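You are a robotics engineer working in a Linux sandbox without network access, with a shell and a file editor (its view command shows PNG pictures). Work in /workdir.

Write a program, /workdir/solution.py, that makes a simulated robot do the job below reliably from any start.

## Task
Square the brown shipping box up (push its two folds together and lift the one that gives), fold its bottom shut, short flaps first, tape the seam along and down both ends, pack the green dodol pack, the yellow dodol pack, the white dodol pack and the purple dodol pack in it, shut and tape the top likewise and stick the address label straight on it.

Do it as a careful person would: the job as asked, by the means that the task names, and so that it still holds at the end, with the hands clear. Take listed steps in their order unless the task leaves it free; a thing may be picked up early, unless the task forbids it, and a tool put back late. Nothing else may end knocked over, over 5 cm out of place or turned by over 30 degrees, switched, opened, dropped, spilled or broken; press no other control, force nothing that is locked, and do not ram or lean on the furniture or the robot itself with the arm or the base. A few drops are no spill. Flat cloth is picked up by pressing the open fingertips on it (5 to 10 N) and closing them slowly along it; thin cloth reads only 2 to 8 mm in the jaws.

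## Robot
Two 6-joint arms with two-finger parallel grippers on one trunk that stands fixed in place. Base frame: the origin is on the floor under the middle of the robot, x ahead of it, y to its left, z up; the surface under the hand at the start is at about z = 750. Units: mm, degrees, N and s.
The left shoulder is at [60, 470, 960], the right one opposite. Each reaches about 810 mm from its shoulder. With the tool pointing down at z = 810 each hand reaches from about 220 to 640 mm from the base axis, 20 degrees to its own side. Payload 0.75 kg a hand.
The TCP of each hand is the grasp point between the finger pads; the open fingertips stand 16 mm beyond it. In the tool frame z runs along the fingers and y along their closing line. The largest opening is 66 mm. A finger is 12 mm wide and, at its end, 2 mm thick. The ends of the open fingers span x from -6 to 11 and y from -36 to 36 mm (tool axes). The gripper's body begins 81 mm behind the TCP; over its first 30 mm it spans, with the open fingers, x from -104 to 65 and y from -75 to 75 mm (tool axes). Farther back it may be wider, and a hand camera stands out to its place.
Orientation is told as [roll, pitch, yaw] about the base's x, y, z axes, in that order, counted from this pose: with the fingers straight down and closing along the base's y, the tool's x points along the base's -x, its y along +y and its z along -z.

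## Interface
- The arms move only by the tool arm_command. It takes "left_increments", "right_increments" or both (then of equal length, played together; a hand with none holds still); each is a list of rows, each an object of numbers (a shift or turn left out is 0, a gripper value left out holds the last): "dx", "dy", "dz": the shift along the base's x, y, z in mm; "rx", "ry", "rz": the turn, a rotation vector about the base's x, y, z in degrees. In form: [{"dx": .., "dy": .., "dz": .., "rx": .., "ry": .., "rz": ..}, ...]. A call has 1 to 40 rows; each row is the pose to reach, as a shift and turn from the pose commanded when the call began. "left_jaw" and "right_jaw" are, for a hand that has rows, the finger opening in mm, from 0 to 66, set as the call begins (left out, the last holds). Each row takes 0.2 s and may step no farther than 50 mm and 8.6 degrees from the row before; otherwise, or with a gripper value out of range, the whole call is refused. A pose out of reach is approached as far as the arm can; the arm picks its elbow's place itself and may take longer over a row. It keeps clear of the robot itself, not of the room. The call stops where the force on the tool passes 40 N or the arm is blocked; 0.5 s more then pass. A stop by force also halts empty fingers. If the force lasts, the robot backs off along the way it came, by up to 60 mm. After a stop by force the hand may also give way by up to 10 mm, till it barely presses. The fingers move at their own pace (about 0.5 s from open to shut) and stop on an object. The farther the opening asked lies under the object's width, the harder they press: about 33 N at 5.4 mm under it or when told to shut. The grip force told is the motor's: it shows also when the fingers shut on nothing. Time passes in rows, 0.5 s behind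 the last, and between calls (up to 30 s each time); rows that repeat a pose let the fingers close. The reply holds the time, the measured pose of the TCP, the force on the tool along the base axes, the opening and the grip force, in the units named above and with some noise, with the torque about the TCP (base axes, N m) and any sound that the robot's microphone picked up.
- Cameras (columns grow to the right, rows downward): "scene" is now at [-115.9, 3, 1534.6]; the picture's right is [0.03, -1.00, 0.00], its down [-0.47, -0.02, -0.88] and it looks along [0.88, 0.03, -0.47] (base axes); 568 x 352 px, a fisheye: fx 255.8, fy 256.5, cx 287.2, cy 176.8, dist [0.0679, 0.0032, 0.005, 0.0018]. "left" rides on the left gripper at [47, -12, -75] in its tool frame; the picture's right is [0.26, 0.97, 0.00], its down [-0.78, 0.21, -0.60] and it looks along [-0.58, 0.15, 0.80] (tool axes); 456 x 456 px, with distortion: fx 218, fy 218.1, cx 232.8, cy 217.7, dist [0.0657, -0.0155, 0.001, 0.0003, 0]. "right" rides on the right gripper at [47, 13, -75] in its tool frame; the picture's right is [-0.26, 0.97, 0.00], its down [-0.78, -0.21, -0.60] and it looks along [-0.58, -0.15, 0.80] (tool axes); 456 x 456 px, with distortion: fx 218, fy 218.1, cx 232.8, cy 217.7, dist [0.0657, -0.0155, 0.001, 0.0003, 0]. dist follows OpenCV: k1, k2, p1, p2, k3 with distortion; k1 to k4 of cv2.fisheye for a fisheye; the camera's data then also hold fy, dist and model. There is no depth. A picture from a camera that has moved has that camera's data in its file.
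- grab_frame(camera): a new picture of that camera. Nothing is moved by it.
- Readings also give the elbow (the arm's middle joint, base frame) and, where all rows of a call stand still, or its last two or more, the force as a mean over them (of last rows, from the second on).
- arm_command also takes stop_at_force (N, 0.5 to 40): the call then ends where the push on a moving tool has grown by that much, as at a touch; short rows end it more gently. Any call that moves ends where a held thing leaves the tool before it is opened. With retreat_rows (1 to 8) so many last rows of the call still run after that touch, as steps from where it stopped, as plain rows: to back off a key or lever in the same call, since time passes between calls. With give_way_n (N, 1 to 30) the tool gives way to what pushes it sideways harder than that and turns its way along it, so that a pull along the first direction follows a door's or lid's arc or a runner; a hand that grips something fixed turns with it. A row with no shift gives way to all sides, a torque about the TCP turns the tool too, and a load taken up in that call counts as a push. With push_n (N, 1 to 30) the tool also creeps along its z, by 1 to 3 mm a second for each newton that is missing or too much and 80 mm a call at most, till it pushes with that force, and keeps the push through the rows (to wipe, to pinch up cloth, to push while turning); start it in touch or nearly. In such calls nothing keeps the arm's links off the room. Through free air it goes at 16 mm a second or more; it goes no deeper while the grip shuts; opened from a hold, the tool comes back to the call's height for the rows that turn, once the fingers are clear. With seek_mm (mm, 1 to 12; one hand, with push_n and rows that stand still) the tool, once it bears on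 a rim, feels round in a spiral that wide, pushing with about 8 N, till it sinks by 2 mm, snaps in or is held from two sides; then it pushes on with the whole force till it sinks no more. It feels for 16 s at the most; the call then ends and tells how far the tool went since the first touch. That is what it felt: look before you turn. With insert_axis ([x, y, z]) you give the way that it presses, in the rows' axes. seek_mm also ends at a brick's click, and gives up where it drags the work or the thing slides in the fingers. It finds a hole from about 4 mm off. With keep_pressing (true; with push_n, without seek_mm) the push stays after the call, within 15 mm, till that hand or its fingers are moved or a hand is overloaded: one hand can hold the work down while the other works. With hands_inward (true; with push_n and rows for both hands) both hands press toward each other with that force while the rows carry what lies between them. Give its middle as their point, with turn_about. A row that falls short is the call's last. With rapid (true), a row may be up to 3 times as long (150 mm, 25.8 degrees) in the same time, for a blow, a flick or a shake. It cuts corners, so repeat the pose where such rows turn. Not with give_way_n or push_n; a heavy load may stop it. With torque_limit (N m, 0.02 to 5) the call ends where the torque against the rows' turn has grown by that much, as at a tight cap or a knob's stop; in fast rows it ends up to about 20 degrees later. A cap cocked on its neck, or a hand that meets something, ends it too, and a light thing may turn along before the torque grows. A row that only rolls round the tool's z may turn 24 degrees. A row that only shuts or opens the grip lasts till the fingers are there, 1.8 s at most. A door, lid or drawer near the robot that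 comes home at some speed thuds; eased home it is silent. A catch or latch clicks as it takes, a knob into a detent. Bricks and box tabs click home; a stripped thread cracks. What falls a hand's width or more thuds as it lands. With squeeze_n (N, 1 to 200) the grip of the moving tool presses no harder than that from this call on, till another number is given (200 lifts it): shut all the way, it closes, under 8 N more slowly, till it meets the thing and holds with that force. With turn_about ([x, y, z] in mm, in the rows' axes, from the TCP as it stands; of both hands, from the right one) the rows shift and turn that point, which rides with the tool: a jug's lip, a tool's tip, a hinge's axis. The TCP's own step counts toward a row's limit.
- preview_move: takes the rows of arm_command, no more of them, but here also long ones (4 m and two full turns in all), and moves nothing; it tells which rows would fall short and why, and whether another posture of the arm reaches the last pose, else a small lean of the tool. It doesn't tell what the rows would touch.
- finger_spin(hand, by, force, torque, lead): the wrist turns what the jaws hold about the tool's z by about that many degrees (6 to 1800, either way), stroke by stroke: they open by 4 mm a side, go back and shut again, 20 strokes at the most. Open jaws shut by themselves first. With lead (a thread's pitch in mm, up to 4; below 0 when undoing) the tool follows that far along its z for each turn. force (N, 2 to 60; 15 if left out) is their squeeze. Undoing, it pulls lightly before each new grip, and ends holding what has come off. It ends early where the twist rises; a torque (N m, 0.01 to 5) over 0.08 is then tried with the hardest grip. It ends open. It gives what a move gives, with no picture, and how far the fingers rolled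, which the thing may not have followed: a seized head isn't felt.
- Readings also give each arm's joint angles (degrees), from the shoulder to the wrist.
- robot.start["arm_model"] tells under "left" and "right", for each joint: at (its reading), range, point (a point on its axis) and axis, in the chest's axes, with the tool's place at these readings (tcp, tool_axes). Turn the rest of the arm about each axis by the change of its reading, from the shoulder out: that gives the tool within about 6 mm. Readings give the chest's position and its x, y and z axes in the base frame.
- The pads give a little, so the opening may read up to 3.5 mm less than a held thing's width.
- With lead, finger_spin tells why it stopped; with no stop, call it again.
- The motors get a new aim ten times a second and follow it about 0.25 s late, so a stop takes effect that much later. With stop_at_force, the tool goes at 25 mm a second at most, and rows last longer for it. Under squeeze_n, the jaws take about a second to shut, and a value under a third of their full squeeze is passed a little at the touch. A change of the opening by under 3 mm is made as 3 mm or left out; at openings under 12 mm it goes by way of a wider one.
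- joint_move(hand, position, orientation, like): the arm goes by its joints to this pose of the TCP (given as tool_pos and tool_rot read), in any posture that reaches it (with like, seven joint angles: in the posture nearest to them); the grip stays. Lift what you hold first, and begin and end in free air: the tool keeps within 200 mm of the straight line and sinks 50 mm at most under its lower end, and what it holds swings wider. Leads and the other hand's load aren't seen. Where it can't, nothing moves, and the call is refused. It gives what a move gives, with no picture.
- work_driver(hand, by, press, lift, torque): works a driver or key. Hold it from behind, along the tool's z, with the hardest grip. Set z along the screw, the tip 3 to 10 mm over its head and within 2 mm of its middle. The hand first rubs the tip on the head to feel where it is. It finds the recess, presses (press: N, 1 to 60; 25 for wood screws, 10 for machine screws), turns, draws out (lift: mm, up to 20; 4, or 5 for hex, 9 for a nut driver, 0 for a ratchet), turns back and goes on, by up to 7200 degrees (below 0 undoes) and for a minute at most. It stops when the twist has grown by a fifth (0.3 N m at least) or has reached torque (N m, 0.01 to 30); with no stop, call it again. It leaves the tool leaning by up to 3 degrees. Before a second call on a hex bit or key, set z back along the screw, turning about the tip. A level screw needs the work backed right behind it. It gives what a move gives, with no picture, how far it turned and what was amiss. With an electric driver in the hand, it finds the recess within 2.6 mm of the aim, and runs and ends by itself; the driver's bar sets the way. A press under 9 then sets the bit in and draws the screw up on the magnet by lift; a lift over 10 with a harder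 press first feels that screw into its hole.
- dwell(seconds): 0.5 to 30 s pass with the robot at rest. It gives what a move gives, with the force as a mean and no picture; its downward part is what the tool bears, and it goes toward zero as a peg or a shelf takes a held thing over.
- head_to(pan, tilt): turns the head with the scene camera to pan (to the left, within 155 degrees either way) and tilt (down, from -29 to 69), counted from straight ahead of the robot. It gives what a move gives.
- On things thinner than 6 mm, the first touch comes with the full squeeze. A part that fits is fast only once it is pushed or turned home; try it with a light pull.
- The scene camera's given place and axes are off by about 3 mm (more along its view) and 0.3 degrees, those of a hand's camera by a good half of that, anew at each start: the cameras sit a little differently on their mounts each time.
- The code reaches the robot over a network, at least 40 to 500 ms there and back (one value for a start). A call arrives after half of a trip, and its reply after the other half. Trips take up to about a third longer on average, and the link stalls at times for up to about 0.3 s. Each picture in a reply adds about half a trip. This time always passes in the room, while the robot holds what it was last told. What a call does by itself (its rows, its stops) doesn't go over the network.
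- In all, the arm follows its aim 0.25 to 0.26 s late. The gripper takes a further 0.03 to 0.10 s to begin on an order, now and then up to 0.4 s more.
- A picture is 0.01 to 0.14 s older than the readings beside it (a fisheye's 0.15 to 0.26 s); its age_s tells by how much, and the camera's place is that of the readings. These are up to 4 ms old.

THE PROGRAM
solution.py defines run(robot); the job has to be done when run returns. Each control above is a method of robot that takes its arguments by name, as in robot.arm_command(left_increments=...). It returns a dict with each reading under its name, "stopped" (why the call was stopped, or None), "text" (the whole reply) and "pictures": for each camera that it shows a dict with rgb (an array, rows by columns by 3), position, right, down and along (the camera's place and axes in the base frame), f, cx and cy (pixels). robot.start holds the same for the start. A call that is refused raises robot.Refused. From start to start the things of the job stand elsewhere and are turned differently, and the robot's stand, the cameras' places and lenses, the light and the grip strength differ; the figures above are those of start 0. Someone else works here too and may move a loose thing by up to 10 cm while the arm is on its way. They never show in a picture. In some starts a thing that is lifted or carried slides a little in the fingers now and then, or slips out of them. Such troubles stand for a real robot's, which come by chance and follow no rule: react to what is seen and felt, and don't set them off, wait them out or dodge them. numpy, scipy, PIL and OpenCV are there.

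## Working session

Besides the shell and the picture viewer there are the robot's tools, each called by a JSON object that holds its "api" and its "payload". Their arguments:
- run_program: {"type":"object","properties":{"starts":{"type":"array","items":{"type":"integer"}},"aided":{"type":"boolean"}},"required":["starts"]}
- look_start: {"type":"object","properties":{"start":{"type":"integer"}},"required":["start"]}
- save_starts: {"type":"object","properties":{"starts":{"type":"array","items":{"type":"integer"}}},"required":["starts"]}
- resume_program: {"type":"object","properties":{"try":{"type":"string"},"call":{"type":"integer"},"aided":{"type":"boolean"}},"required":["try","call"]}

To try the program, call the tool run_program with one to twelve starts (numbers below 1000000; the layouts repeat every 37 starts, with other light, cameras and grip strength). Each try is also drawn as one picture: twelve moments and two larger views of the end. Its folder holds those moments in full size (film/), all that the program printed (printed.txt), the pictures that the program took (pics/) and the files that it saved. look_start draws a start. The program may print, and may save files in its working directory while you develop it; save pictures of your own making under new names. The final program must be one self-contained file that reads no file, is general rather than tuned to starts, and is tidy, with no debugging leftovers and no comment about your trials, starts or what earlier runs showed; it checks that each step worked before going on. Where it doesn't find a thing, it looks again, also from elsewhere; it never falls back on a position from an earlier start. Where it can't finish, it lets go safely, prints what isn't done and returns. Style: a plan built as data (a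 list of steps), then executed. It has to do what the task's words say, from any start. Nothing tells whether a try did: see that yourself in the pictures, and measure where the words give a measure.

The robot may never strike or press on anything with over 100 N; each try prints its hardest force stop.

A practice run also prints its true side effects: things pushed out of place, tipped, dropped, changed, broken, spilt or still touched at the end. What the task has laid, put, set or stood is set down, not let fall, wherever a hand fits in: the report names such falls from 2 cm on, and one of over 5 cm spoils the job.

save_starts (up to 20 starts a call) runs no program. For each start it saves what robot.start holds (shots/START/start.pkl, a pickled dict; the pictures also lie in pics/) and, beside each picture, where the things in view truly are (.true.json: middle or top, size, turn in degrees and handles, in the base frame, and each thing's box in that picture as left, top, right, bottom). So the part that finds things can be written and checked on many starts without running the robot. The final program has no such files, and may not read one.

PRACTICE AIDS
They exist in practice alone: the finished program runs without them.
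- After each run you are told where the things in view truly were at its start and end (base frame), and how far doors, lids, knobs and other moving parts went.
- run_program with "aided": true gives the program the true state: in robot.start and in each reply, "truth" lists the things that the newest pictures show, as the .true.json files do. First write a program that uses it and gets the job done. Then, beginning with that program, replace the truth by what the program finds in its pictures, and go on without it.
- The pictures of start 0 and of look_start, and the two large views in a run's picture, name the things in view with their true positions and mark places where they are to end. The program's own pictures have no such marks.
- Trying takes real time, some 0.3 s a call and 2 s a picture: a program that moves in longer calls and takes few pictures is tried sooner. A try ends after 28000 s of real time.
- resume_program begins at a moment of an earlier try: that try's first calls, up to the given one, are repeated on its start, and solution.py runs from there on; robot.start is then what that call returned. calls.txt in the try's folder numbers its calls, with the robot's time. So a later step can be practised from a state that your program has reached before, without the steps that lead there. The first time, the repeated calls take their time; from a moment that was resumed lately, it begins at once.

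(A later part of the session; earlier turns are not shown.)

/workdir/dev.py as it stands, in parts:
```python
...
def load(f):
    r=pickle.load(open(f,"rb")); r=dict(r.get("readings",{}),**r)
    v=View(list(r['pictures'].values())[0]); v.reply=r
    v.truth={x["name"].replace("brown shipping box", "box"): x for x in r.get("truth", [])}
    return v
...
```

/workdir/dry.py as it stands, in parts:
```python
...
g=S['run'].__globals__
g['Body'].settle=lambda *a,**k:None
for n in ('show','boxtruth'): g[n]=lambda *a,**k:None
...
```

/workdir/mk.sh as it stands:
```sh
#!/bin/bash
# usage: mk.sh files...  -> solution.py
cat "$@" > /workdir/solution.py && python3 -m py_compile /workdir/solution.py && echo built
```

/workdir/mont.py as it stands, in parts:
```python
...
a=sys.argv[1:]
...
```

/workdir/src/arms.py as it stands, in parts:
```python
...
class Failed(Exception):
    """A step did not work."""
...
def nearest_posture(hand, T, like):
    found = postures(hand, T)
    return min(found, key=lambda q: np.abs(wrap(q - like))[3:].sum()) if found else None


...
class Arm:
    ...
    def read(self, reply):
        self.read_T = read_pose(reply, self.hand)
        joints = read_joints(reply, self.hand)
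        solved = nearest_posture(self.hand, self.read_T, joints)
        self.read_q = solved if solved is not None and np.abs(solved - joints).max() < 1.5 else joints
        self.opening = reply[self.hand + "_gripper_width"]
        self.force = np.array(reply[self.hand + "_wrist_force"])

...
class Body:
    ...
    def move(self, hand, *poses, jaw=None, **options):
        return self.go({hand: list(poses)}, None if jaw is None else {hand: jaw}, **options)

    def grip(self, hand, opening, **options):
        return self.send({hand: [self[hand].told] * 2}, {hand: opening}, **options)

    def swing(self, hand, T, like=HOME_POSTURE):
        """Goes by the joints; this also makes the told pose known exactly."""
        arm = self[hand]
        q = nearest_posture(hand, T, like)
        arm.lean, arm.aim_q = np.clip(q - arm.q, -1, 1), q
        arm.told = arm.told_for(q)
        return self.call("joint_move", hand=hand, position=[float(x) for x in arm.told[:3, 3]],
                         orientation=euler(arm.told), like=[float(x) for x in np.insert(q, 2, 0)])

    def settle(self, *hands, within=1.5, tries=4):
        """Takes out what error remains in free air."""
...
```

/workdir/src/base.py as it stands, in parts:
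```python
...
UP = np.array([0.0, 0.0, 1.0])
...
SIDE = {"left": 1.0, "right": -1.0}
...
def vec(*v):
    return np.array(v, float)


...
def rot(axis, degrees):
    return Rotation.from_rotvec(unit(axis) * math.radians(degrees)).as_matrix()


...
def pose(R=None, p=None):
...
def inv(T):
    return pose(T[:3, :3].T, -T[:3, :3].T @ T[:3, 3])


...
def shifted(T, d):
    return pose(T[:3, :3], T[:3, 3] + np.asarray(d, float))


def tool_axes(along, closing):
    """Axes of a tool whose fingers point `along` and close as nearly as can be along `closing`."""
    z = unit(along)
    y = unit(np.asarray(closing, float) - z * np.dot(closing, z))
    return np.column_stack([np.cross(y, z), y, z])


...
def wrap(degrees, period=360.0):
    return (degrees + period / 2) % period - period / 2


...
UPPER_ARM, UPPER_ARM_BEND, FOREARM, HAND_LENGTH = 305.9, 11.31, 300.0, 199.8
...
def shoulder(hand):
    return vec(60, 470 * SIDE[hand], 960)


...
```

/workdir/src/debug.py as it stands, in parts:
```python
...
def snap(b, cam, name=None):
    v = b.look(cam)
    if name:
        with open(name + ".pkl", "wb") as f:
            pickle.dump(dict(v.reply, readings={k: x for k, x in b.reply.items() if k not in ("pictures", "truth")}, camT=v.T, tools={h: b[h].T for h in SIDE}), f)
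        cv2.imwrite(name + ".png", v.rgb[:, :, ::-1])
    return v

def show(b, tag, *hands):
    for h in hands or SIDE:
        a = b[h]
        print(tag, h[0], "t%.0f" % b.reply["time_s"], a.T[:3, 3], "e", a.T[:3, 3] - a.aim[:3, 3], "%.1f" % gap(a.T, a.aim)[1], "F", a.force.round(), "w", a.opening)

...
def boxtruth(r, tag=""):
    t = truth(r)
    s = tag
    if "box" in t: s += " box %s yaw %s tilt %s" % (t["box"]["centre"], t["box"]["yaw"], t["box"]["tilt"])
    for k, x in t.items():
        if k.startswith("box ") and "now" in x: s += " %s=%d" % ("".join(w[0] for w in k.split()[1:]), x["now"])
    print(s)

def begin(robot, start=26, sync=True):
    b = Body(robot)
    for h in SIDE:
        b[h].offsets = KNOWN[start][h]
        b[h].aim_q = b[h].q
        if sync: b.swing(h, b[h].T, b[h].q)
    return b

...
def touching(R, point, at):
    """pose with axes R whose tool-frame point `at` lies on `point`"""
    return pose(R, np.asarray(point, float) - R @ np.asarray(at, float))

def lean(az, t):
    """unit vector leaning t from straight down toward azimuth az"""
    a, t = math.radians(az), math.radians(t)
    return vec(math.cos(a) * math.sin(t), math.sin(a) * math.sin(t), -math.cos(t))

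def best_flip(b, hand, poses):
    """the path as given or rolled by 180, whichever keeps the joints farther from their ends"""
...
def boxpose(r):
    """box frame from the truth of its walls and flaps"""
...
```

```bash
cd /workdir; ls runs/021_start26 runs/021_start26/*/ | head -80; tail -12 runs/021_start26/calls.txt | cut -c1-200; tail -20 runs/021_start26/printed.txt | cut -c1-260; cat exp/e7.py
```

```text
runs/021_start26:
a130.pkl
a130.png
a45.pkl
a45.png
a90.pkl
a90.png
calls.txt
film
film.png
pics
printed.txt
r130.pkl
r130.png
r90.pkl
r90.png
s0.pkl
s0.png
solution.py
turned.pkl
turned.png

runs/021_start26/film/:
00_89s.png
01_94s.png
02_100s.png
03_105s.png
04_110s.png
05_116s.png
06_126s.png
07_129s.png
08_134s.png
09_151s.png
10_154s.png
11_154s.png

runs/021_start26/pics/:
075_scene.json
075_scene.png
081_scene.json
081_scene.png
096_scene.json
096_scene.png
098_scene.json
098_scene.png
100_scene.json
100_scene.png
102_scene.json
102_scene.png
106_scene.json
106_scene.png
73 119.8 s arm_command
74 122.4 s arm_command
75 122.9 s grab_frame
76 125.3 s arm_command
77 125.6 s grab_frame
78 128.8 s arm_command
79 129.1 s grab_frame
80 134.1 s arm_command
81 134.5 s grab_frame
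82 150.6 s dwell
83 153.8 s arm_command
84 154.2 s grab_frame
a45 l t122 [394.3   8.5 984. ] e [ 4.2  3.6 -0.8] 0.8 F [-10.  14.  -1.] w 0.0
a45 r t122 [ 395.5 -167.3  983.8] e [ 5.6 -4.3  1.7] 0.6 F [ -7. -10.  -2.] w 0.0
 box [471.0, -79.0, 879.0] yaw 91.0 tilt 90 lbf=38 rbf=38 lw=87 fbf=0 bbf=0 bw=92 ltf=0 rtf=0 ftf=0
box at [389.6 -77.2 879. ] x [0.0, -1.0, 0.0] z [-0.0, -0.0, -1.0] n 10 err 2.3
a90 l t125 [394.7 -18.8 950.4] e [4.7 2.6 2.9] 0.7 F [-10.  15.  -0.] w 0.0
a90 r t125 [ 395.6 -138.7  951. ] e [ 5.7 -3.5  4.4] 1.2 F [ -9. -12.  -0.] w 0.0
 box [471.0, -79.0, 879.0] yaw 91.0 tilt 90 lbf=80 rbf=81 lw=87 fbf=0 bbf=0 bw=92 ltf=0 rtf=0 ftf=0
box at [389.6 -77.2 879. ] x [0.0, -1.0, 0.0] z [-0.0, -0.0, -1.0] n 10 err 2.3
r90 l t129 [ 390.3   77.5 1040.9] e [ 0.2 -0.5 -3.1] 0.4 F [11. -7.  2.] w 0.0
r90 r t129 [ 390.4 -237.  1038.9] e [ 0.6 -0.5  0.3] 0.4 F [11.  4.  0.] w 0.0
 box [470.0, -80.0, 879.0] yaw 91.0 tilt 90 lbf=41 rbf=41 lw=87 fbf=0 bbf=0 bw=92 ltf=0 rtf=0 ftf=0
box at [388.6 -77.7 879. ] x [-0.0, -1.0, 0.0] z [-0.0, -0.0, -1.0] n 10 err 2.6
a130 l t134 [389.5 -19.  912.5] e [-0.6 -2.9  3.9] 0.7 F [-11.  13.  -0.] w 0.0
a130 r t134 [ 390.9 -142.5  909.6] e [1.  0.8 2.2] 0.6 F [3. 4. 6.] w 0.0
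 box [472.0, -79.0, 879.0] yaw 91.0 tilt 90 lbf=126 lw=87 bw=92 bbf=0 fbf=0 ltf=0 rtf=0 ftf=0 btf=0
box at [390.2 -77.1 879. ] x [-0.01, -1.0, -0.0] z [-0.0, 0.0, -1.0] n 10 err 2.7
r130 l t154 [ 392.2   77.  1042.6] e [ 2.  -1.  -1.4] 0.3 F [11. -8.  1.] w 0.0
r130 r t154 [ 389.3 -235.4 1038.1] e [-0.6  1.1 -0.5] 0.3 F [10.  4.  1.] w 0.0
 box [472.0, -76.0, 879.0] yaw 91.0 tilt 90 rbf=74 lbf=78 lw=87 bbf=0 fbf=0 bw=92 ltf=0 rtf=0 btf=0
box at [390.1 -73.8 879. ] x [0.0, -1.0, -0.0] z [-0.0, 0.0, -1.0] n 10 err 2.5

def run(robot):
    b = begin(robot)
    b.call("head_to", pan=-20, tilt=50)
    G = pose(rot(UP, 10), (459, -498, 779))
    grasp = G @ down((-44, -18, -4), 0, 30)
    b.move("right", shifted(grasp, (0, 0, 80)), jaw=50); b.move("right", grasp, step=15); b.settle("right"); show(b, "g", "right")
    b.grip("right", 0)
    b["right"].load = (0.4, vec(-60, 0, 30))
    H = inv(grasp) @ G
    b.move("right", shifted(grasp, (0, 0, 60)), step=10)
    H = gun_in_hand(b, H, snap(b, "scene", "s0").reply)
    def at(p, tilt=0):
        R = rot(Y_AXIS, -tilt) @ np.column_stack([(0, 0, -1), (1, 0, 0), (0, -1, 0)])
        return pose(R, vec(*p) - R @ ROLLER) @ inv(H)
    y = -70
    b.move("right", shifted(grasp, (0, 0, 200)), at((470, -200, 850)), at((450, y, 830)), turn=5); b.settle("right")
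    r = snap(b, "scene", "s1").reply
    names = set(truth(r))
    H = gun_in_hand(b, H, r)
    b.move("left", aim_cam("left", vec(400, 170, 900), vec(420, -70, 770), below=15))
    k = [0]
    def step(tag, *poses, pic=False, **kw):
        b.move("right", *poses, step=8, turn=3, hold=3, **kw)
        Gt = b["right"].T @ H
        print(tag, "roller", apply(Gt, ROLLER), "F", b["right"].force, "w", b["right"].opening, [l for l in b.reply["text"].split("\n") if "sound" in l or "hear" in l])
        if pic:
            v = snap(b, "scene", "t%02d" % k[0]); snap(b, "left", "l%02d" % k[0]); k[0] += 1
            t = truth(v.reply)
            print("   ", [n for n, x in t.items() if n not in names], t.get("box back wall", {}).get("centre"))
            if "red tape gun" in t: gun_in_hand(b, H, v.reply)
    for tilt, z in ((0, 762), (-25, 762), (30, 762), (60, 762), (80, 762)):
        x = 430 if tilt < 40 else 500
        try:
            step("above", at((x, y, 795), tilt))
            step("touch", at((x, y, z), tilt))
            b.call("dwell", seconds=1.5)
            step("roll", at((x - 60, y, z), tilt))
            step("lift", at((x - 70, y, 800), tilt), pic=True)
        except Failed as e: print(e)
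    print(b.reply["text"])
```

View /workdir/start0/pics/000_scene.png

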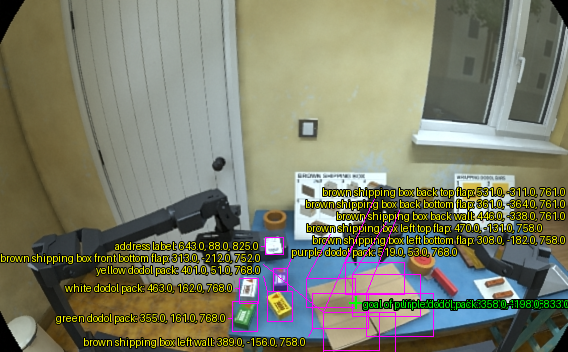

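```bash
cd /workdir; ls -t v | head -100; python3 - <<'E'
import json
t=json.load(open('shots/26/pics/000_scene.true.json'))
for x in (t if isinstance(t,list) else t.get('things',t)): print(x)
E
```

```text
a.png
b.png
c.png
{'name': 'brown shipping box', 'centre': [440.0, -97.0, 752.0], 'size': [220.0, 96.0, 4.0], 'yaw': -90.0, 'tilt': 0, 'foot_top_z': [750.0, 753.0]}
{'name': 'green dodol pack', 'centre': [346.0, 207.0, 768.0], 'size': [85.0, 48.0, 36.0], 'yaw': -170.0, 'tilt': 0, 'foot_top_z': [750.0, 786.0], 'box': [223, 277, 241, 306]}
{'name': 'brown shipping box inside', 'top': [398.0, -97.0, 833.0], 'size': [208.0, 148.0], 'yaw': -90.0}
{'name': 'yellow dodol pack', 'centre': [330.0, 98.0, 768.0], 'size': [85.0, 48.0, 36.0], 'yaw': 0.0, 'tilt': 0, 'foot_top_z': [750.0, 786.0], 'box': [253, 283, 272, 311]}
{'name': 'white dodol pack', 'centre': [467.0, 196.0, 768.0], 'size': [85.0, 48.0, 36.0], 'yaw': -100.0, 'tilt': 0, 'foot_top_z': [750.0, 786.0], 'box': [227, 253, 254, 274]}
{'name': 'purple dodol pack', 'centre': [448.0, 98.0, 768.0], 'size': [85.0, 48.0, 36.0], 'yaw': 6.0, 'tilt': 0, 'foot_top_z': [750.0, 786.0], 'box': [259, 256, 273, 282]}
{'name': 'address label', 'centre': [563.0, 158.0, 825.0], 'size': [60.0, 90.0, 0.0], 'yaw': -90.0, 'tilt': 0, 'foot_top_z': [824.0, 826.0], 'box': [242, 227, 261, 244]}
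{'name': 'brown shipping box left bottom flap', 'centre': [355.0, -67.0, 758.0], 'handles': [[323.0, -93.0, 759.0]], 'moves': 'turns', 'axis': [0.0, -1.0, 0.03], 'pivot': [396.0, -67.0, 758.0], 'now': 0.0, 'shut_open': [90.0, 0.0], 'box': [289, 283, 337, 304]}
{'name': 'brown shipping box front bottom flap', 'centre': [351.0, -97.0, 752.0], 'handles': [[319.0, -62.0, 752.0]], 'moves': 'turns', 'axis': [0.0, 1.0, 0.0], 'pivot': [392.0, -97.0, 752.0], 'now': 0.0, 'shut_open': [90.0, 0.0], 'box': [289, 284, 355, 307]}
{'name': 'brown shipping box left wall', 'centre': [440.0, -67.0, 758.0], 'moves': 'turns', 'axis': [-1.0, 0.0, 0.0], 'pivot': [440.0, -147.0, 759.0], 'now': 2.0, 'shut_open': [90.0, 0.0], 'box': [288, 263, 336, 284]}
{'name': 'brown shipping box back bottom flap', 'centre': [351.0, -257.0, 761.0], 'handles': [[319.0, -293.0, 761.0]], 'moves': 'turns', 'axis': [0.0, -1.0, 0.0], 'pivot': [392.0, -257.0, 761.0], 'now': 0.0, 'shut_open': [90.0, 0.0], 'box': [335, 279, 401, 306]}
{'name': 'brown shipping box back wall', 'centre': [440.0, -257.0, 761.0], 'moves': 'turns', 'axis': [-1.0, 0.0, 0.0], 'pivot': [440.0, -367.0, 759.0], 'now': 178.0, 'shut_open': [90.0, 0.0], 'box': [332, 258, 396, 285]}
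{'name': 'brown shipping box left top flap', 'centre': [525.0, -67.0, 758.0], 'handles': [[557.0, -67.0, 758.0]], 'moves': 'turns', 'axis': [0.0, 1.0, -0.03], 'pivot': [484.0, -67.0, 758.0], 'now': 0.0, 'shut_open': [90.0, 0.0], 'box': [291, 247, 332, 263]}
{'name': 'brown shipping box front top flap', 'centre': [529.0, -97.0, 752.0], 'handles': [[561.0, -97.0, 752.0]], 'moves': 'turns', 'axis': [0.0, -1.0, 0.0], 'pivot': [488.0, -97.0, 752.0], 'now': 0.0, 'shut_open': [90.0, 0.0]}
{'name': 'brown shipping box back top flap', 'centre': [529.0, -257.0, 761.0], 'handles': [[561.0, -257.0, 761.0]], 'moves': 'turns', 'axis': [0.0, 1.0, 0.0], 'pivot': [488.0, -257.0, 761.0], 'now': 0.0, 'shut_open': [90.0, 0.0], 'box': [331, 244, 388, 264]}
{'name': 'label feeder', 'centre': [601.0, 158.0, 787.0], 'size': [120.0, 118.0, 75.0], 'yaw': -90.0, 'tilt': 0, 'foot_top_z': [750.0, 825.0], 'box': [238, 218, 271, 250]}
```

```bash
cd /workdir; ls runs/*/ | head -150 | tr '\n' ' '; echo; cat mont.py
```

```text
runs/003_start3/: pics  runs/004_start3/: calls.txt film film.png l0.pkl l0.png l1.pkl l1.png l2.pkl l2.png l3.pkl l3.png l4.pkl l4.png l5.pkl l5.png pics printed.txt r0.pkl r0.png r1.pkl r1.png r2.pkl r2.png r3.pkl r3.png r4.pkl r4.png r5.pkl r5.png r6.pkl r6.png s0.pkl s0.png solution.py  runs/005_start3/: b0.pkl b0.png b1.pkl b1.png b2.pkl b2.png b3.pkl b3.png b4.pkl b4.png calls.txt film film.png pics printed.txt r0.pkl r0.png r1.pkl r1.png r2.pkl r2.png r3.pkl r3.png r4.pkl r4.png r5.pkl r5.png r6.pkl r6.png r7.pkl r7.png r8.pkl r8.png r9.pkl r9.png solution.py  runs/006_start26/: calls.txt film film.png pics printed.txt s0.pkl s0.png solution.py  runs/007_start26/: cal.pkl calls.txt data.pkl film film.png g0.pkl g0.png g1.pkl g1.png g2.pkl g2.png g3.pkl g3.png g4.pkl g4.png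 g5.pkl g5.png l00.pkl l00.png l01.pkl l01.png l02.pkl l02.png l03.pkl l03.png l04.pkl l04.png l05.pkl l05.png l06.pkl l06.png l07.pkl l07.png l08.pkl l08.png l09.pkl l09.png l10.pkl l10.png l11.pkl l11.png l12.pkl l12.png l13.pkl l13.png l14.pkl l14.png l15.pkl l15.png l16.pkl l16.png l17.pkl l17.png l18.pkl l18.png l19.pkl l19.png l20.pkl l20.png l21.pkl l21.png l22.pkl 
#!/usr/bin/env python3
# usage: mont.py out.png cols scale files...   (wrist pictures named r*/l* or *_left/_right are turned 180 deg if -f)
import sys,cv2,numpy as np,os
a=sys.argv[1:]
flip='-f' in a
if flip: a.remove('-f')
out,cols,scale=a[0],int(a[1]),float(a[2])
ims=[]
for f in a[3:]:
    crop=None
    if ':' in f: f,c=f.split(':'); crop=list(map(int,c.split(',')))
    im=cv2.imread(f)
    if im is None: print('missing',f); continue
    if flip and im.shape[0]==456: im=im[::-1,::-1]
    if crop: im=im[crop[1]:crop[3],crop[0]:crop[2]]
    im=cv2.resize(np.ascontiguousarray(im),None,fx=scale,fy=scale,interpolation=cv2.INTER_CUBIC if scale>1 else cv2.INTER_AREA)
    cv2.putText(im,os.path.basename(f)[:-4],(4,16),0,0.55,(0,0,255),2)
    ims.append(im)
H=max(i.shape[0] for i in ims);W=max(i.shape[1] for i in ims)
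ims=[cv2.copyMakeBorder(i,0,H-i.shape[0],0,W-i.shape[1],0) for i in ims]
while len(ims)%cols: ims.append(np.zeros_like(ims[0]))
cv2.imwrite(out,np.vstack([np.hstack(ims[i:i+cols]) for i in range(0,len(ims),cols)]))
```

View /workdir/runs/021_start26/film.png

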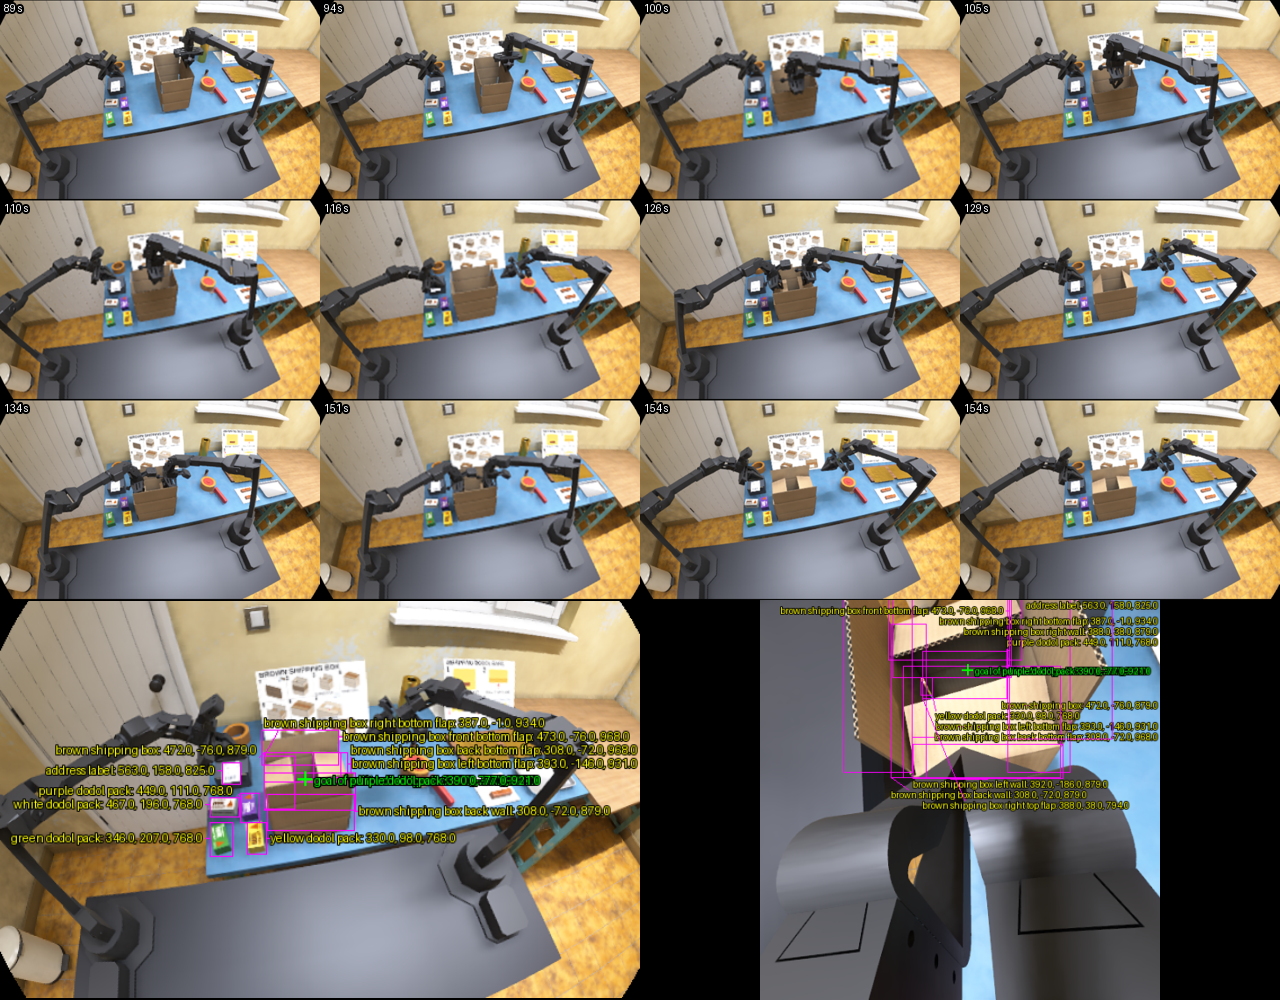

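```bash
cd /workdir; python3 mont.py v/a.png 5 0.55 -f runs/005_start3/b?.png runs/005_start3/r?.png runs/004_start3/r?.png runs/007_start26/g?.png
```

```text
(no output)
```

View /workdir/v/a.png

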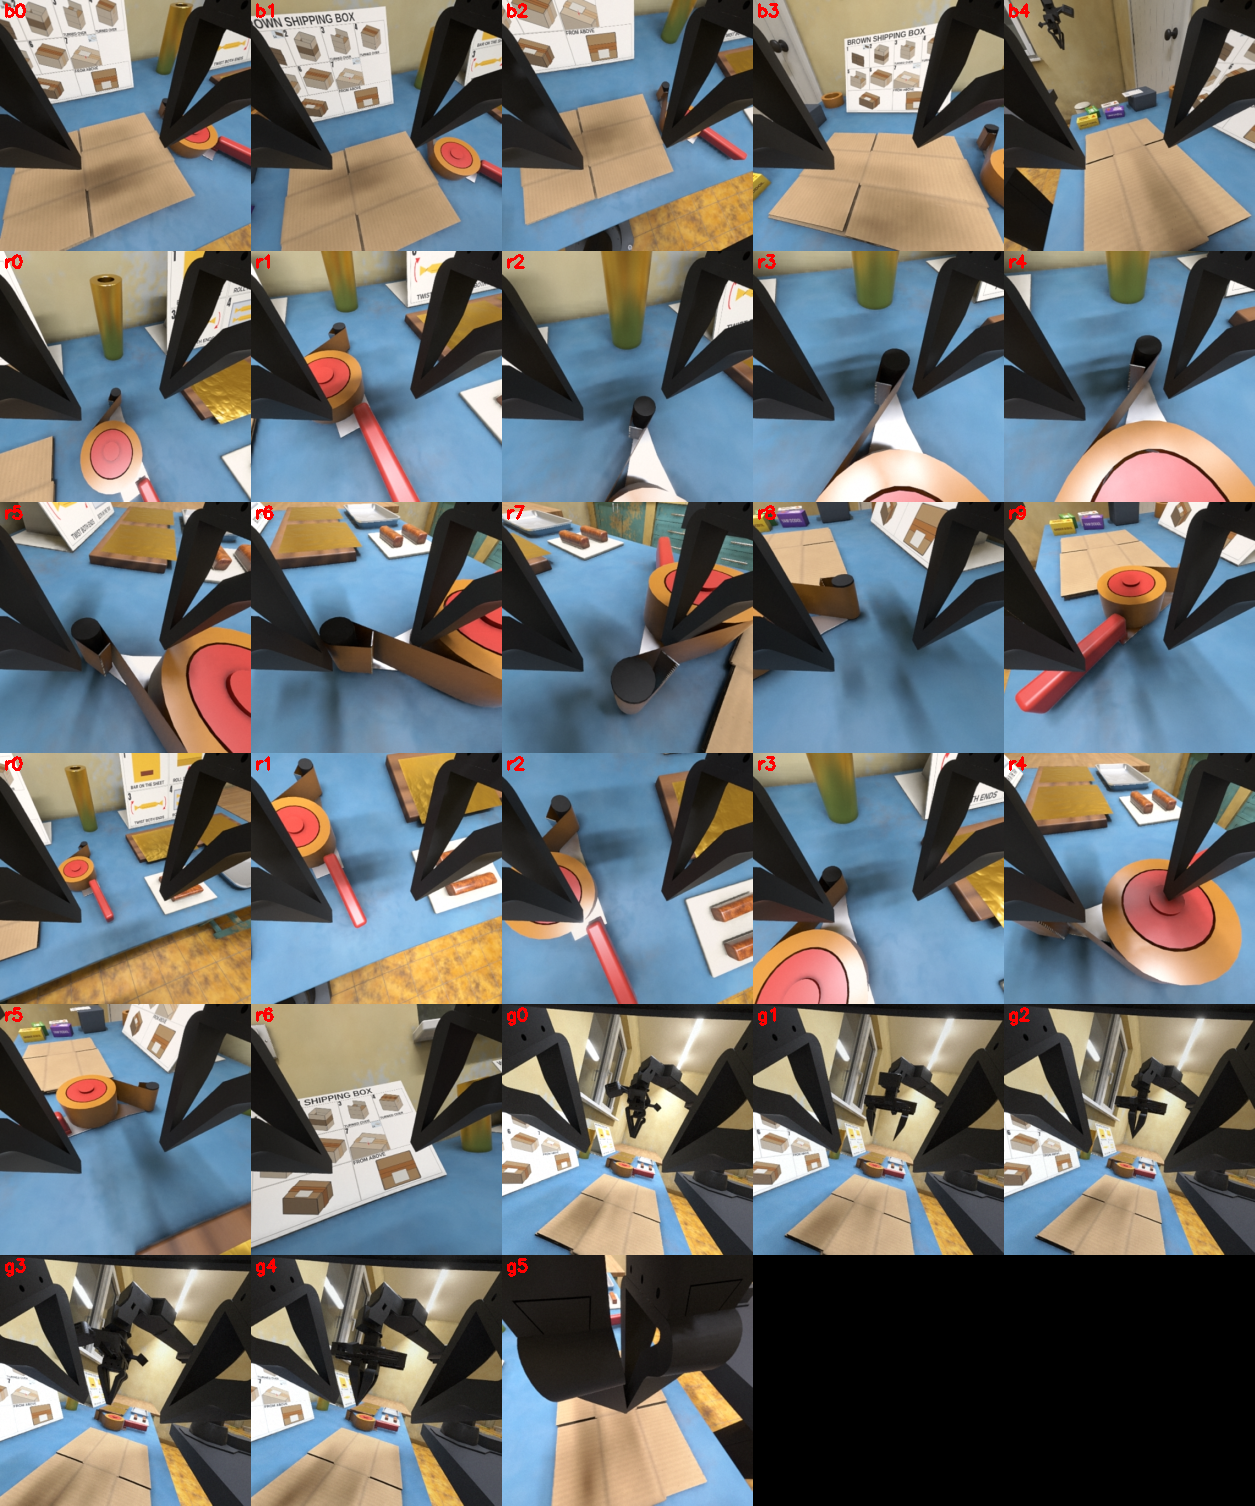

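```bash
cd /workdir; python3 mont.py v/a.png 3 2.4 -f runs/005_start3/b1.png:0,0,270,230 runs/005_start3/b3.png:150,50,380,220 runs/004_start3/r6.png:0,130,400,380 runs/005_start3/r3.png:150,150,350,400 runs/005_start3/r6.png:100,170,370,370 runs/005_start3/r7.png:170,170,420,400; python3 -c "
import cv2; im=cv2.imread('/workdir/v/a.png'); print(im.shape); cv2.imwrite('/workdir/v/a.png', cv2.resize(im,None,fx=0.65,fy=0.65,interpolation=cv2.INTER_AREA))"
```

```text
(1200, 2880, 3)
```

View /workdir/v/a.png

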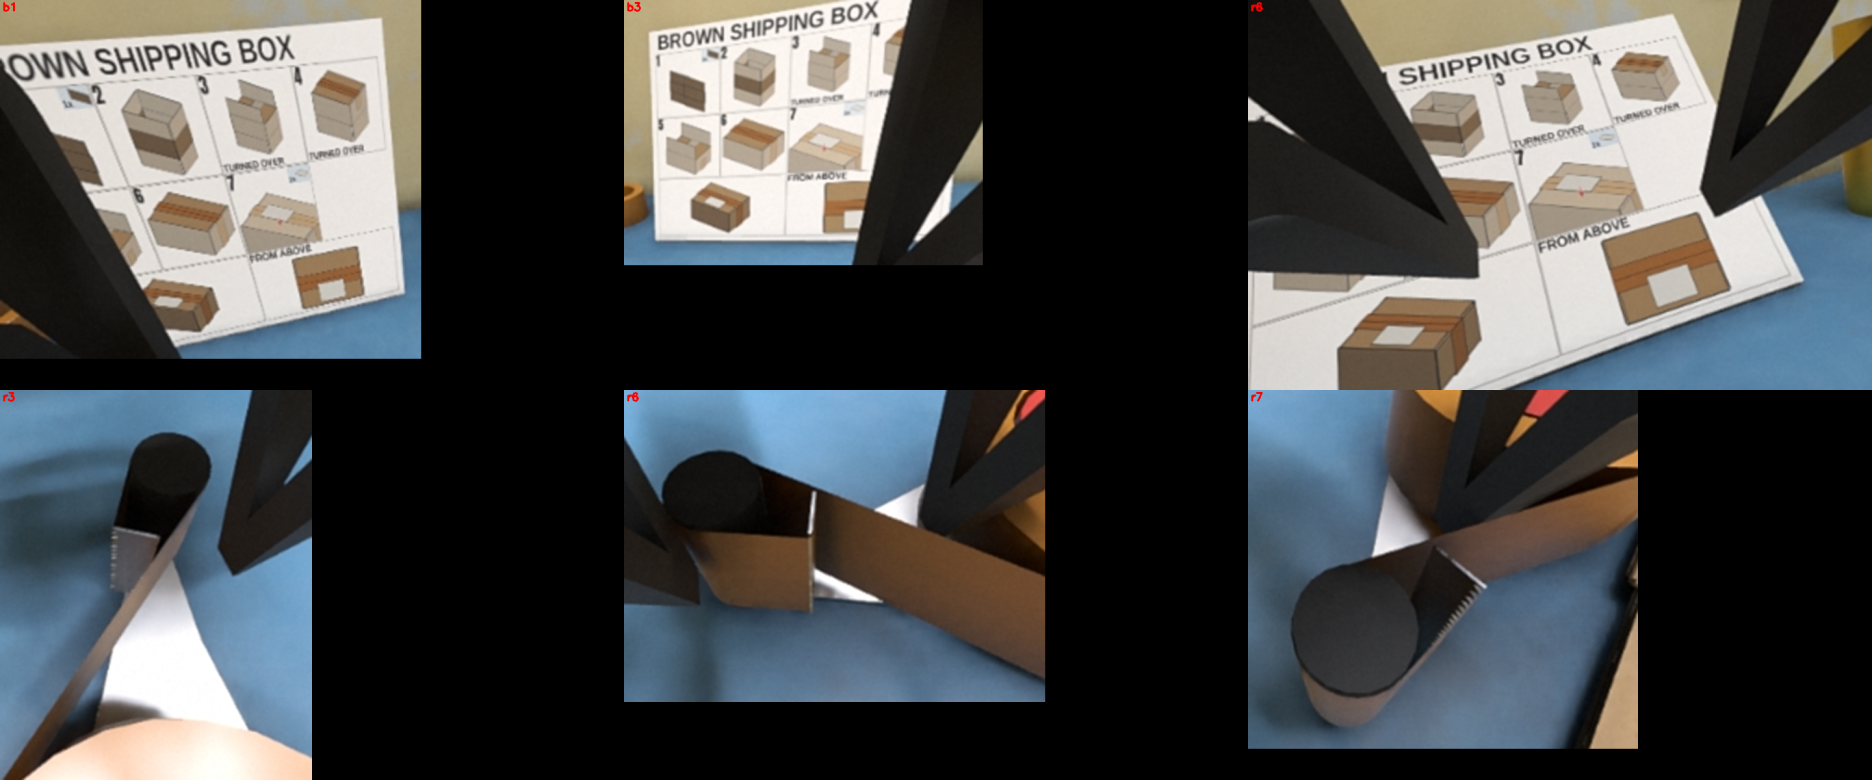

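```bash
cd /workdir; cat exp/e11.py
cat > exp/e14.py <<'E'

def run(robot):
    b = begin(robot)
    B = boxpose(snap(b, "scene", "s0").reply)
    def rep(tag, cam="scene"): show(b, tag); r = snap(b, cam, tag).reply; boxtruth(r); return boxpose(r)
    grasp = B @ pose(tool_axes((0, 0, 1), (0, 1, 0)), (0, 81.75, -48 - 81 + 16))
    H = inv(B) @ grasp
    def at(yaw, c): return pose(rot(UP, yaw) @ np.diag([1., -1, -1]), c)
    c = B[:3, 3]
    path = [shifted(grasp, (0, 0, 70)), grasp, shifted(grasp, (0, 0, 20)), at(-45, (395, -70, 899)) @ H, at(0, (400, -60, 899)) @ H, at(0, (400, -60, 878)) @ H]
    path, q0 = best_flip(b, "right", path)
    b.swing("right", path[0], q0)
    b.move("right", path[0], jaw=40); b.settle("right"); b.move("right", path[1], step=15); b.grip("right", 0)
    b.move("right", *path[2:5], step=20); b.move("right", path[5], step=6); b.grip("right", 40)
    b.move("right", shifted(b["right"].aim, (0, 0, 70)), jaw=40)
    B = rep("turned")
    c = B[:3, 3]; yaw = wrap(math.degrees(math.atan2(B[1, 0], B[0, 0])), 180)
    S = pose(rot(UP, yaw), (c[0], c[1], 927))
    def spot(s, x, a, r, off):
        a = math.radians(a)
        u, w = r * math.sin(a) - off * math.cos(a), r * math.cos(a) + off * math.sin(a)
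        return vec(x, s * (80 - u), w)
    RL = tool_axes(lean(-20, 30), (0.34, 0.94, 0))
    def left(a, off=4): return S @ touching(RL, spot(1, -40, a, 50, off), (3.5, 33, 16))
    def right(a, off=4): return S @ touching(tool_axes(lean(90, 50), (1, 0, 0)), spot(-1, 65, a, 50, off + 5), (3.5, 0, 16))
    def both(l, r, off=4): return {"left": left(l, off), "right": right(r, off)}
    def go(*states, **kw): return b.go({h: [s[h] for s in states] for h in SIDE}, **kw)
    pre = both(0, 0, 22)
    b.move("right", b["right"].aim, jaw=0); b.move("left", b["left"].aim, jaw=66)
    for h in SIDE:
        b.move(h, shifted(b[h].aim, (0, 0, 20)))
        b.swing(h, shifted(pre[h], (0, 0, 70) if h == "left" else (0, -40, 70)))
    go(pre); b.settle("left", "right"); rep("pre")
    go(both(0, 0), both(15, 20), both(25, 45), both(33, 65), step=8); rep("a33")
    go(both(50, 80), both(70, 88), step=8); rep("a70")
    go(both(90, 90), step=8); rep("a90")
    b.move("left", shifted(b["left"].aim, (0, 0, -4)))
    b.move("right", shifted(b["right"].aim, (0, -40, 60))); rep("held")
    snap(b, "left", "l"); snap(b, "right", "r")
E
./mk.sh src/base.py src/cam.py src/boxmodel.py src/arms.py src/debug.py exp/e14.py; python3 dry.py runs/021_start26/r130.pkl
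```

```text
def run(robot):
    b = begin(robot)
    B0 = boxpose(snap(b, "scene", "s0").reply)
    h = "right"
    psi = math.radians(0)
    grasp = pose(tool_axes((math.sin(psi), 0, math.cos(psi)), (0, 1, 0)), (0, 81.7, -129 + 22))
    def state(pitch, yaw, extra):
        a = math.radians(pitch)
        R = rot(UP, yaw) @ rot(Y_AXIS, pitch) @ np.column_stack([(0, 1, 0), (0, 0, 1), (1, 0, 0)])
        return pose(R, (440, -190, 750 + 129 * math.sin(a) + 83.5 * math.cos(a) + extra))
    G0 = B0 @ grasp
    path = [shifted(G0, -40 * G0[:3, 2]), G0] + [state(p, y, 30) @ grasp for p, y in ((0, 0), (20, -5), (40, -15), (60, -30), (75, -45), (85, -60), (90, -75), (90, -90))] + [state(90, -90, 0) @ grasp]
    path, q0 = best_flip(b, h, path)
    b.move("left", shifted(b["left"].aim, (0, 100, 200)))
    b.move(h, shifted(b[h].aim, (0, -40, 1080 - b[h].aim[2, 3])), jaw=40)
    b.swing(h, shifted(path[0], (0, 0, 100)), q0)
    def go(i, j, **kw):
        b.move(h, *path[i:j], **kw); show(b, "%d" % j, h); r = snap(b, "scene", "s%d" % j).reply; boxtruth(r); boxpose(r)
    go(0, 1); b.settle(h)
    go(1, 2, step=15)
    b.grip(h, 0); show(b, "grip", h)
    go(2, 3, step=8)
    go(3, 5, step=15, turn=5)
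    go(5, 7, step=15, turn=5)
    go(7, 10, step=15, turn=5)
    go(10, 11, step=6)
    b.grip(h, 40)
    b.move(h, shifted(path[-1], -70 * path[-1][:3, 2]))
    r = snap(b, "scene", "end").reply; boxtruth(r); boxpose(r)
built
box at [390.1 -73.8 879. ] x [0.0, -1.0, -0.0] z [-0.0, 0.0, -1.0] n 10 err 2.5
right score 18 [ 57.9  22.7  58.1   0.1  99.2 147.7] [44.  23.2 70.9 -0.  85.9 44. ]
box at [390.1 -73.8 879. ] x [0.0, -1.0, -0.0] z [-0.0, 0.0, -1.0] n 10 err 2.5Traceback (most recent call last):
  File "/workdir/dry.py", line 35, in <module>
    f=Fake(); S['run'](f); print('dry ok, t',f.state['time_s'])
              ~~~~~~~~^^^
  File "/workdir/solution.py", line 593, in run
    b.swing(h, shifted(pre[h], (0, 0, 70) if h == "left" else (0, -40, 70)))
    ~~~~~~~^^^^^^^^^^^^^^^^^^^^^^^^^^^^^^^^^^^^^^^^^^^^^^^^^^^^^^^^^^^^^^^^^
  File "/workdir/solution.py", line 419, in swing
    arm.lean, arm.aim_q = np.clip(q - arm.q, -1, 1), q
                                  ~~^~~~~~~
TypeError: unsupported operand type(s) for -: 'NoneType' and 'float'
```

```bash
cd /workdir; sed -i "s/^g\['Body'\].settle/g['DRY']=True\ng['Body'].settle/" dry.py; sed -i 's/^KNOWN = /DRY = False\nKNOWN = /' src/debug.py
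python3 - <<'E'
s=open('exp/e14.py').read()
s=s.replace('''    B = rep("turned")\n''','''    B = rep("turned")\n    if DRY: B = at(0, (400, -60, 879))\n''')
open('exp/e14.py','w').write(s)
s=open('src/arms.py').read()
s=s.replace('''        q = nearest_posture(hand, T, like)
        arm.lean,''','''        q = nearest_posture(hand, T, like)
        if q is None:
            raise Failed(f"the {hand} hand cannot reach {T[:3, 3].round()}")
        arm.lean,''')
open('src/arms.py','w').write(s)
E
./mk.sh src/base.py src/cam.py src/boxmodel.py src/arms.py src/debug.py exp/e14.py; python3 dry.py runs/021_start26/r130.pkl 2>&1 | tail -3
cat > /tmp/t.py <<'E'
import runpy; globals().update(runpy.run_path('/workdir/solution.py'))
for az in (-10,-20,-30,-45):
  for t in (20,30,40,50):
    R=tool_axes(lean(az,t),(-math.sin(math.radians(az)),math.cos(math.radians(az)),0))
    out=[]
    for p in ((360,40,1050),(360,24,977),(360,-30,927),(360,-30,990)):
        T=touching(R,p,(3.5,33,16)); w=T[:3,3]-T[:3,2]*HAND_LENGTH-shoulder('left'); out.append(round(np.linalg.norm(w)))
    print(az,t,out)
E
python3 /tmp/t.py
```

```text
built
box at [390.1 -73.8 879. ] x [0.0, -1.0, -0.0] z [-0.0, 0.0, -1.0] n 10 err 2.5
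box at [390.1 -73.8 879. ] x [0.0, -1.0, -0.0] z [-0.0, 0.0, -1.0] n 10 err 2.5
dry ok, t 188.30000000000004
-10 20 [583, 563, 592, 613]
-10 30 [558, 539, 570, 591]
-10 40 [534, 516, 550, 569]
-10 50 [510, 496, 533, 549]
-20 20 [572, 551, 579, 601]
-20 30 [543, 523, 553, 574]
-20 40 [514, 495, 528, 547]
-20 50 [486, 470, 506, 523]
-30 20 [561, 540, 568, 590]
-30 30 [529, 508, 537, 558]
-30 40 [496, 476, 508, 528]
-30 50 [465, 447, 482, 499]
-45 20 [548, 526, 552, 575]
-45 30 [512, 489, 517, 539]
-45 40 [476, 454, 483, 504]
-45 50 [440, 420, 452, 471]
```

{"api": "resume_program", "payload": {"try": "021_start26", "call": 84, "aided": true}}

```text
start 26: the program ran to its end; ended at 202 s after 35 calls; force stops 0; side effects: order back bottom is still touched; order right bottom is still touched; order front bottom is still touched; picture: runs/022_start26/film.png
truly, at the start (base frame, mm): brown shipping box middle [440.0, -97.0, 752.0], turned -90.0 degrees; green dodol pack middle [346.0, 207.0, 768.0], turned -170.0 degrees; brown shipping box inside top [398.0, -97.0, 833.0], turned -90.0 degrees; yellow dodol pack middle [330.0, 98.0, 768.0], turned 0.0 degrees; white dodol pack middle [467.0, 196.0, 768.0], turned -100.0 degrees; purple dodol pack middle [448.0, 98.0, 768.0], turned 6.0 degrees; address label middle [563.0, 158.0, 825.0], turned -90.0 degrees; brown shipping box left bottom flap middle [355.0, -67.0, 758.0], turned to 0.0 degrees (shut 90.0, open 0.0); brown shipping box front bottom flap middle [351.0, -97.0, 752.0], turned to 0.0 degrees (shut 90.0, open 0.0); brown shipping box left wall middle [440.0, -67.0, 758.0], turned to 2.0 degrees (shut 90.0, open 0.0); brown shipping box back bottom flap middle [351.0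, -257.0, 761.0], turned to 0.0 degrees (shut 90.0, open 0.0); brown shipping box back wall middle [440.0, -257.0, 761.0], turned to 178.0 degrees (shut 90.0, open 0.0); brown shipping box left top flap middle [525.0, -67.0, 758.0], turned to 0.0 degrees (shut 90.0, open 0.0); brown shipping box front top flap middle [529.0, -97.0, 752.0], turned to 0.0 degrees (shut 90.0, open 0.0); brown shipping box back top flap middle [529.0, -257.0, 761.0], turned to 0.0 degrees (shut 90.0, open 0.0); label feeder middle [601.0, 158.0, 787.0], turned -90.0 degrees
truly, at the end (base frame, mm): brown shipping box middle [403.0, -19.0, 874.0], turned -139.0 degrees; green dodol pack middle [346.0, 207.0, 768.0], turned -170.0 degrees; yellow dodol pack middle [330.0, 98.0, 768.0], turned 0.0 degrees; white dodol pack middle [467.0, 196.0, 768.0], turned -100.0 degrees; purple dodol pack middle [448.0, 112.0, 768.0], turned 3.0 degrees; address label middle [563.0, 158.0, 825.0], turned -90.0 degrees; brown shipping box back bottom flap middle [486.0, -118.0, 1003.0], turned to 5.4 degrees (shut 90.0, open 0.0); brown shipping box right bottom flap middle [389.0, -116.0, 949.0], turned to 74.9 degrees (shut 90.0, open 0.0); brown shipping box front bottom flap middle [388.0, -2.0, 960.0], turned to 3.7 degrees (shut 90.0, open 0.0); brown shipping box back wall middle [504.0, -139.0, 918.0], turned to 91.1 degrees (shut 90.0, open 0.0); brown shipping box right wall middle [369.0, -152.0, 896.0], turned to 88.9 degrees (shut 90.0, open 0.0); brown shipping box left bottom flap middle [498.0, -20.0, 946.0], turned to 78.3 degrees (shut 90.0, open 0.0); brown shipping box front top flap middle [420.0, -38.0, 789.0], turned to 2.1 degrees (shut 90.0, open 0.0); brown shipping box right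 top flap middle [384.0, -170.0, 814.0], turned to -0.0 degrees (shut 90.0, open 0.0); brown shipping box back top flap middle [520.0, -157.0, 833.0], turned to 0.6 degrees (shut 90.0, open 0.0); label feeder middle [601.0, 158.0, 787.0], turned -90.0 degrees
truly, parts that move: brown shipping box left bottom flap turns from 90 (shut) to 0 (open) degrees: 0 at the start, 0 to 130 on the way, 78.3 at the end; brown shipping box front bottom flap turns from 90 (shut) to 0 (open) degrees: 0 at the start, -0.7 to 11.4 on the way, 3.7 at the end; brown shipping box left wall turns from 90 (shut) to 0 (open) degrees: 2 at the start, 2 to 89.9 on the way, 88.9 at the end; brown shipping box back bottom flap turns from 90 (shut) to 0 (open) degrees: 0 at the start, -2.7 to 9.9 on the way, 5.4 at the end; brown shipping box back wall turns from 90 (shut) to 0 (open) degrees: 178 at the start, 90.1 to 178 on the way, 91.1 at the end; brown shipping box left top flap turns from 90 (shut) to 0 (open) degrees: 0 at the start, 0 to 0 on the way, 0 at the end; brown shipping box front top flap turns from 90 (shut) to 0 (open) degrees: 0 at the start, -1.6 to 2.1 on the way, 2.1 at the end; brown shipping box back top flap turns from 90 (shut) to 0 (open) degrees: 0 at the start, -0.2 to 9 on the way, 0.6 at the end
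box at [390.1 -73.8 879. ] x [0.0, -1.0, -0.0] z [-0.0, 0.0, -1.0] n 10 err 2.5
right score 18 [ 57.9  22.7  58.1   0.1  99.2 147.7] [44.  23.2 70.9 -0.  85.9 44. ]
turned l t173 [ 392.6   77.5 1044.4] e [0.3 0.4 1.7] 0.2 F [ 0. -0.  0.] w 0.0
turned r t173 [ 400.9 -142.9 1060.8] e [ 0.9 -1.1 -0.2] 0.4 F [-11. -12.  -7.] w 40.3
 box [405.0, 21.0, 879.0] yaw -180.0 tilt 90 bbf=0 fbf=0 rbf=74 lbf=78 bw=92 rw=87 lw=87 ftf=0 btf=0
box at [401.8 -61.  879. ] x [1.0, -0.02, 0.0] z [0.0, -0.0, -1.0] n 10 err 1.9
pre l t189 [346.3  13.2 990.7] e [-0.8  0.6 -1.9] 0.5 F [-4. 10. -4.] w 66.0
pre r t189 [ 463.9 -182.9  985.1] e [-0.9  0.7  0.5] 0.1 F [ 0.  1. -4.] w 0.0
 box [405.0, 21.0, 879.0] yaw -180.0 tilt 90 fbf=0 bbf=0 rbf=74 bw=92 lbf=78 rw=87 lw=87 btf=0 ftf=0
box at [401.8 -61.  879. ] x [1.0, -0.02, 0.0] z [0.0, -0.0, -1.0] n 10 err 1.9
a33 l t193 [345.7 -30.7 993.7] e [-0.6  2.6  7. ] 0.6 F [-10.  23.  -0.] w 66.0
a33 r t193 [ 478.  -126.2  969.4] e [ 12.1 -11.2   5.5] 2.1 F [ -6. -13.   3.] w 0.0
 box [391.0, 26.0, 879.0] yaw -145.0 tilt 90 bbf=7 fbf=10 rbf=74 bw=90 lbf=78 rw=89 btf=0 lw=89 rtf=0
box at [437.5 -41.  879. ] x [0.82, 0.57, -0.0] z [-0.0, 0.0, -1.0] n 10 err 0.3
a70 l t195 [344.6 -51.9 993.7] e [-1.4  3.1 30.2] 2.3 F [-17.  30.  15.] w 66.0
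a70 r t195 [ 492.3 -128.3  959.9] e [ 26.2 -21.4  14.5] 4.8 F [  6. -18.  12.] w 0.0
 box [385.0, 9.0, 879.0] yaw -137.0 tilt 90 bbf=8 fbf=11 bw=90 rbf=74 lbf=78 rw=89 btf=5 lw=89 rtf=0
box at [440.5 -51.3 879. ] x [0.73, 0.68, -0.0] z [-0.0, -0.0, -1.0] n 10 err 0.6
a90 l t198 [335.8 -60.6 955.9] e [-10.1  -1.2   9.2] 1.5 F [-15.  20.   9.] w 66.0
a90 r t198 [ 496.5 -132.   959.3] e [ 30.4 -25.4  15.7] 5.5 F [  7. -18.  10.] w 0.0
 box [382.0, -2.0, 879.0] yaw -134.0 tilt 90 bbf=9 fbf=9 rbf=74 bw=90 rw=89 lbf=78 btf=9 lw=89 ftf=-1
box at [441.8 -58.2 878.7] x [0.69, 0.72, -0.0] z [-0.0, 0.0, -1.0] n 10 err 0.5
held l t201 [340.1 -60.  942.4] e [-5.9 -0.6 -0.3] 0.5 F [-6. 10.  2.] w 66.0
held r t201 [ 470.4 -150.2 1009.5] e [ 4.4 -3.7  5.9] 0.9 F [-1. -2. -5.] w 0.0
 box [403.0, -18.0, 874.0] yaw -139.0 tilt 74 bbf=5 rbf=74 fbf=3 bw=91 rw=88 lbf=78 ftf=2 rtf=0 btf=0
box at [453.5 -78.8 896.3] x [0.76, 0.65, 0.0] z [0.18, -0.21, -0.96] n 10 err 1.0
```

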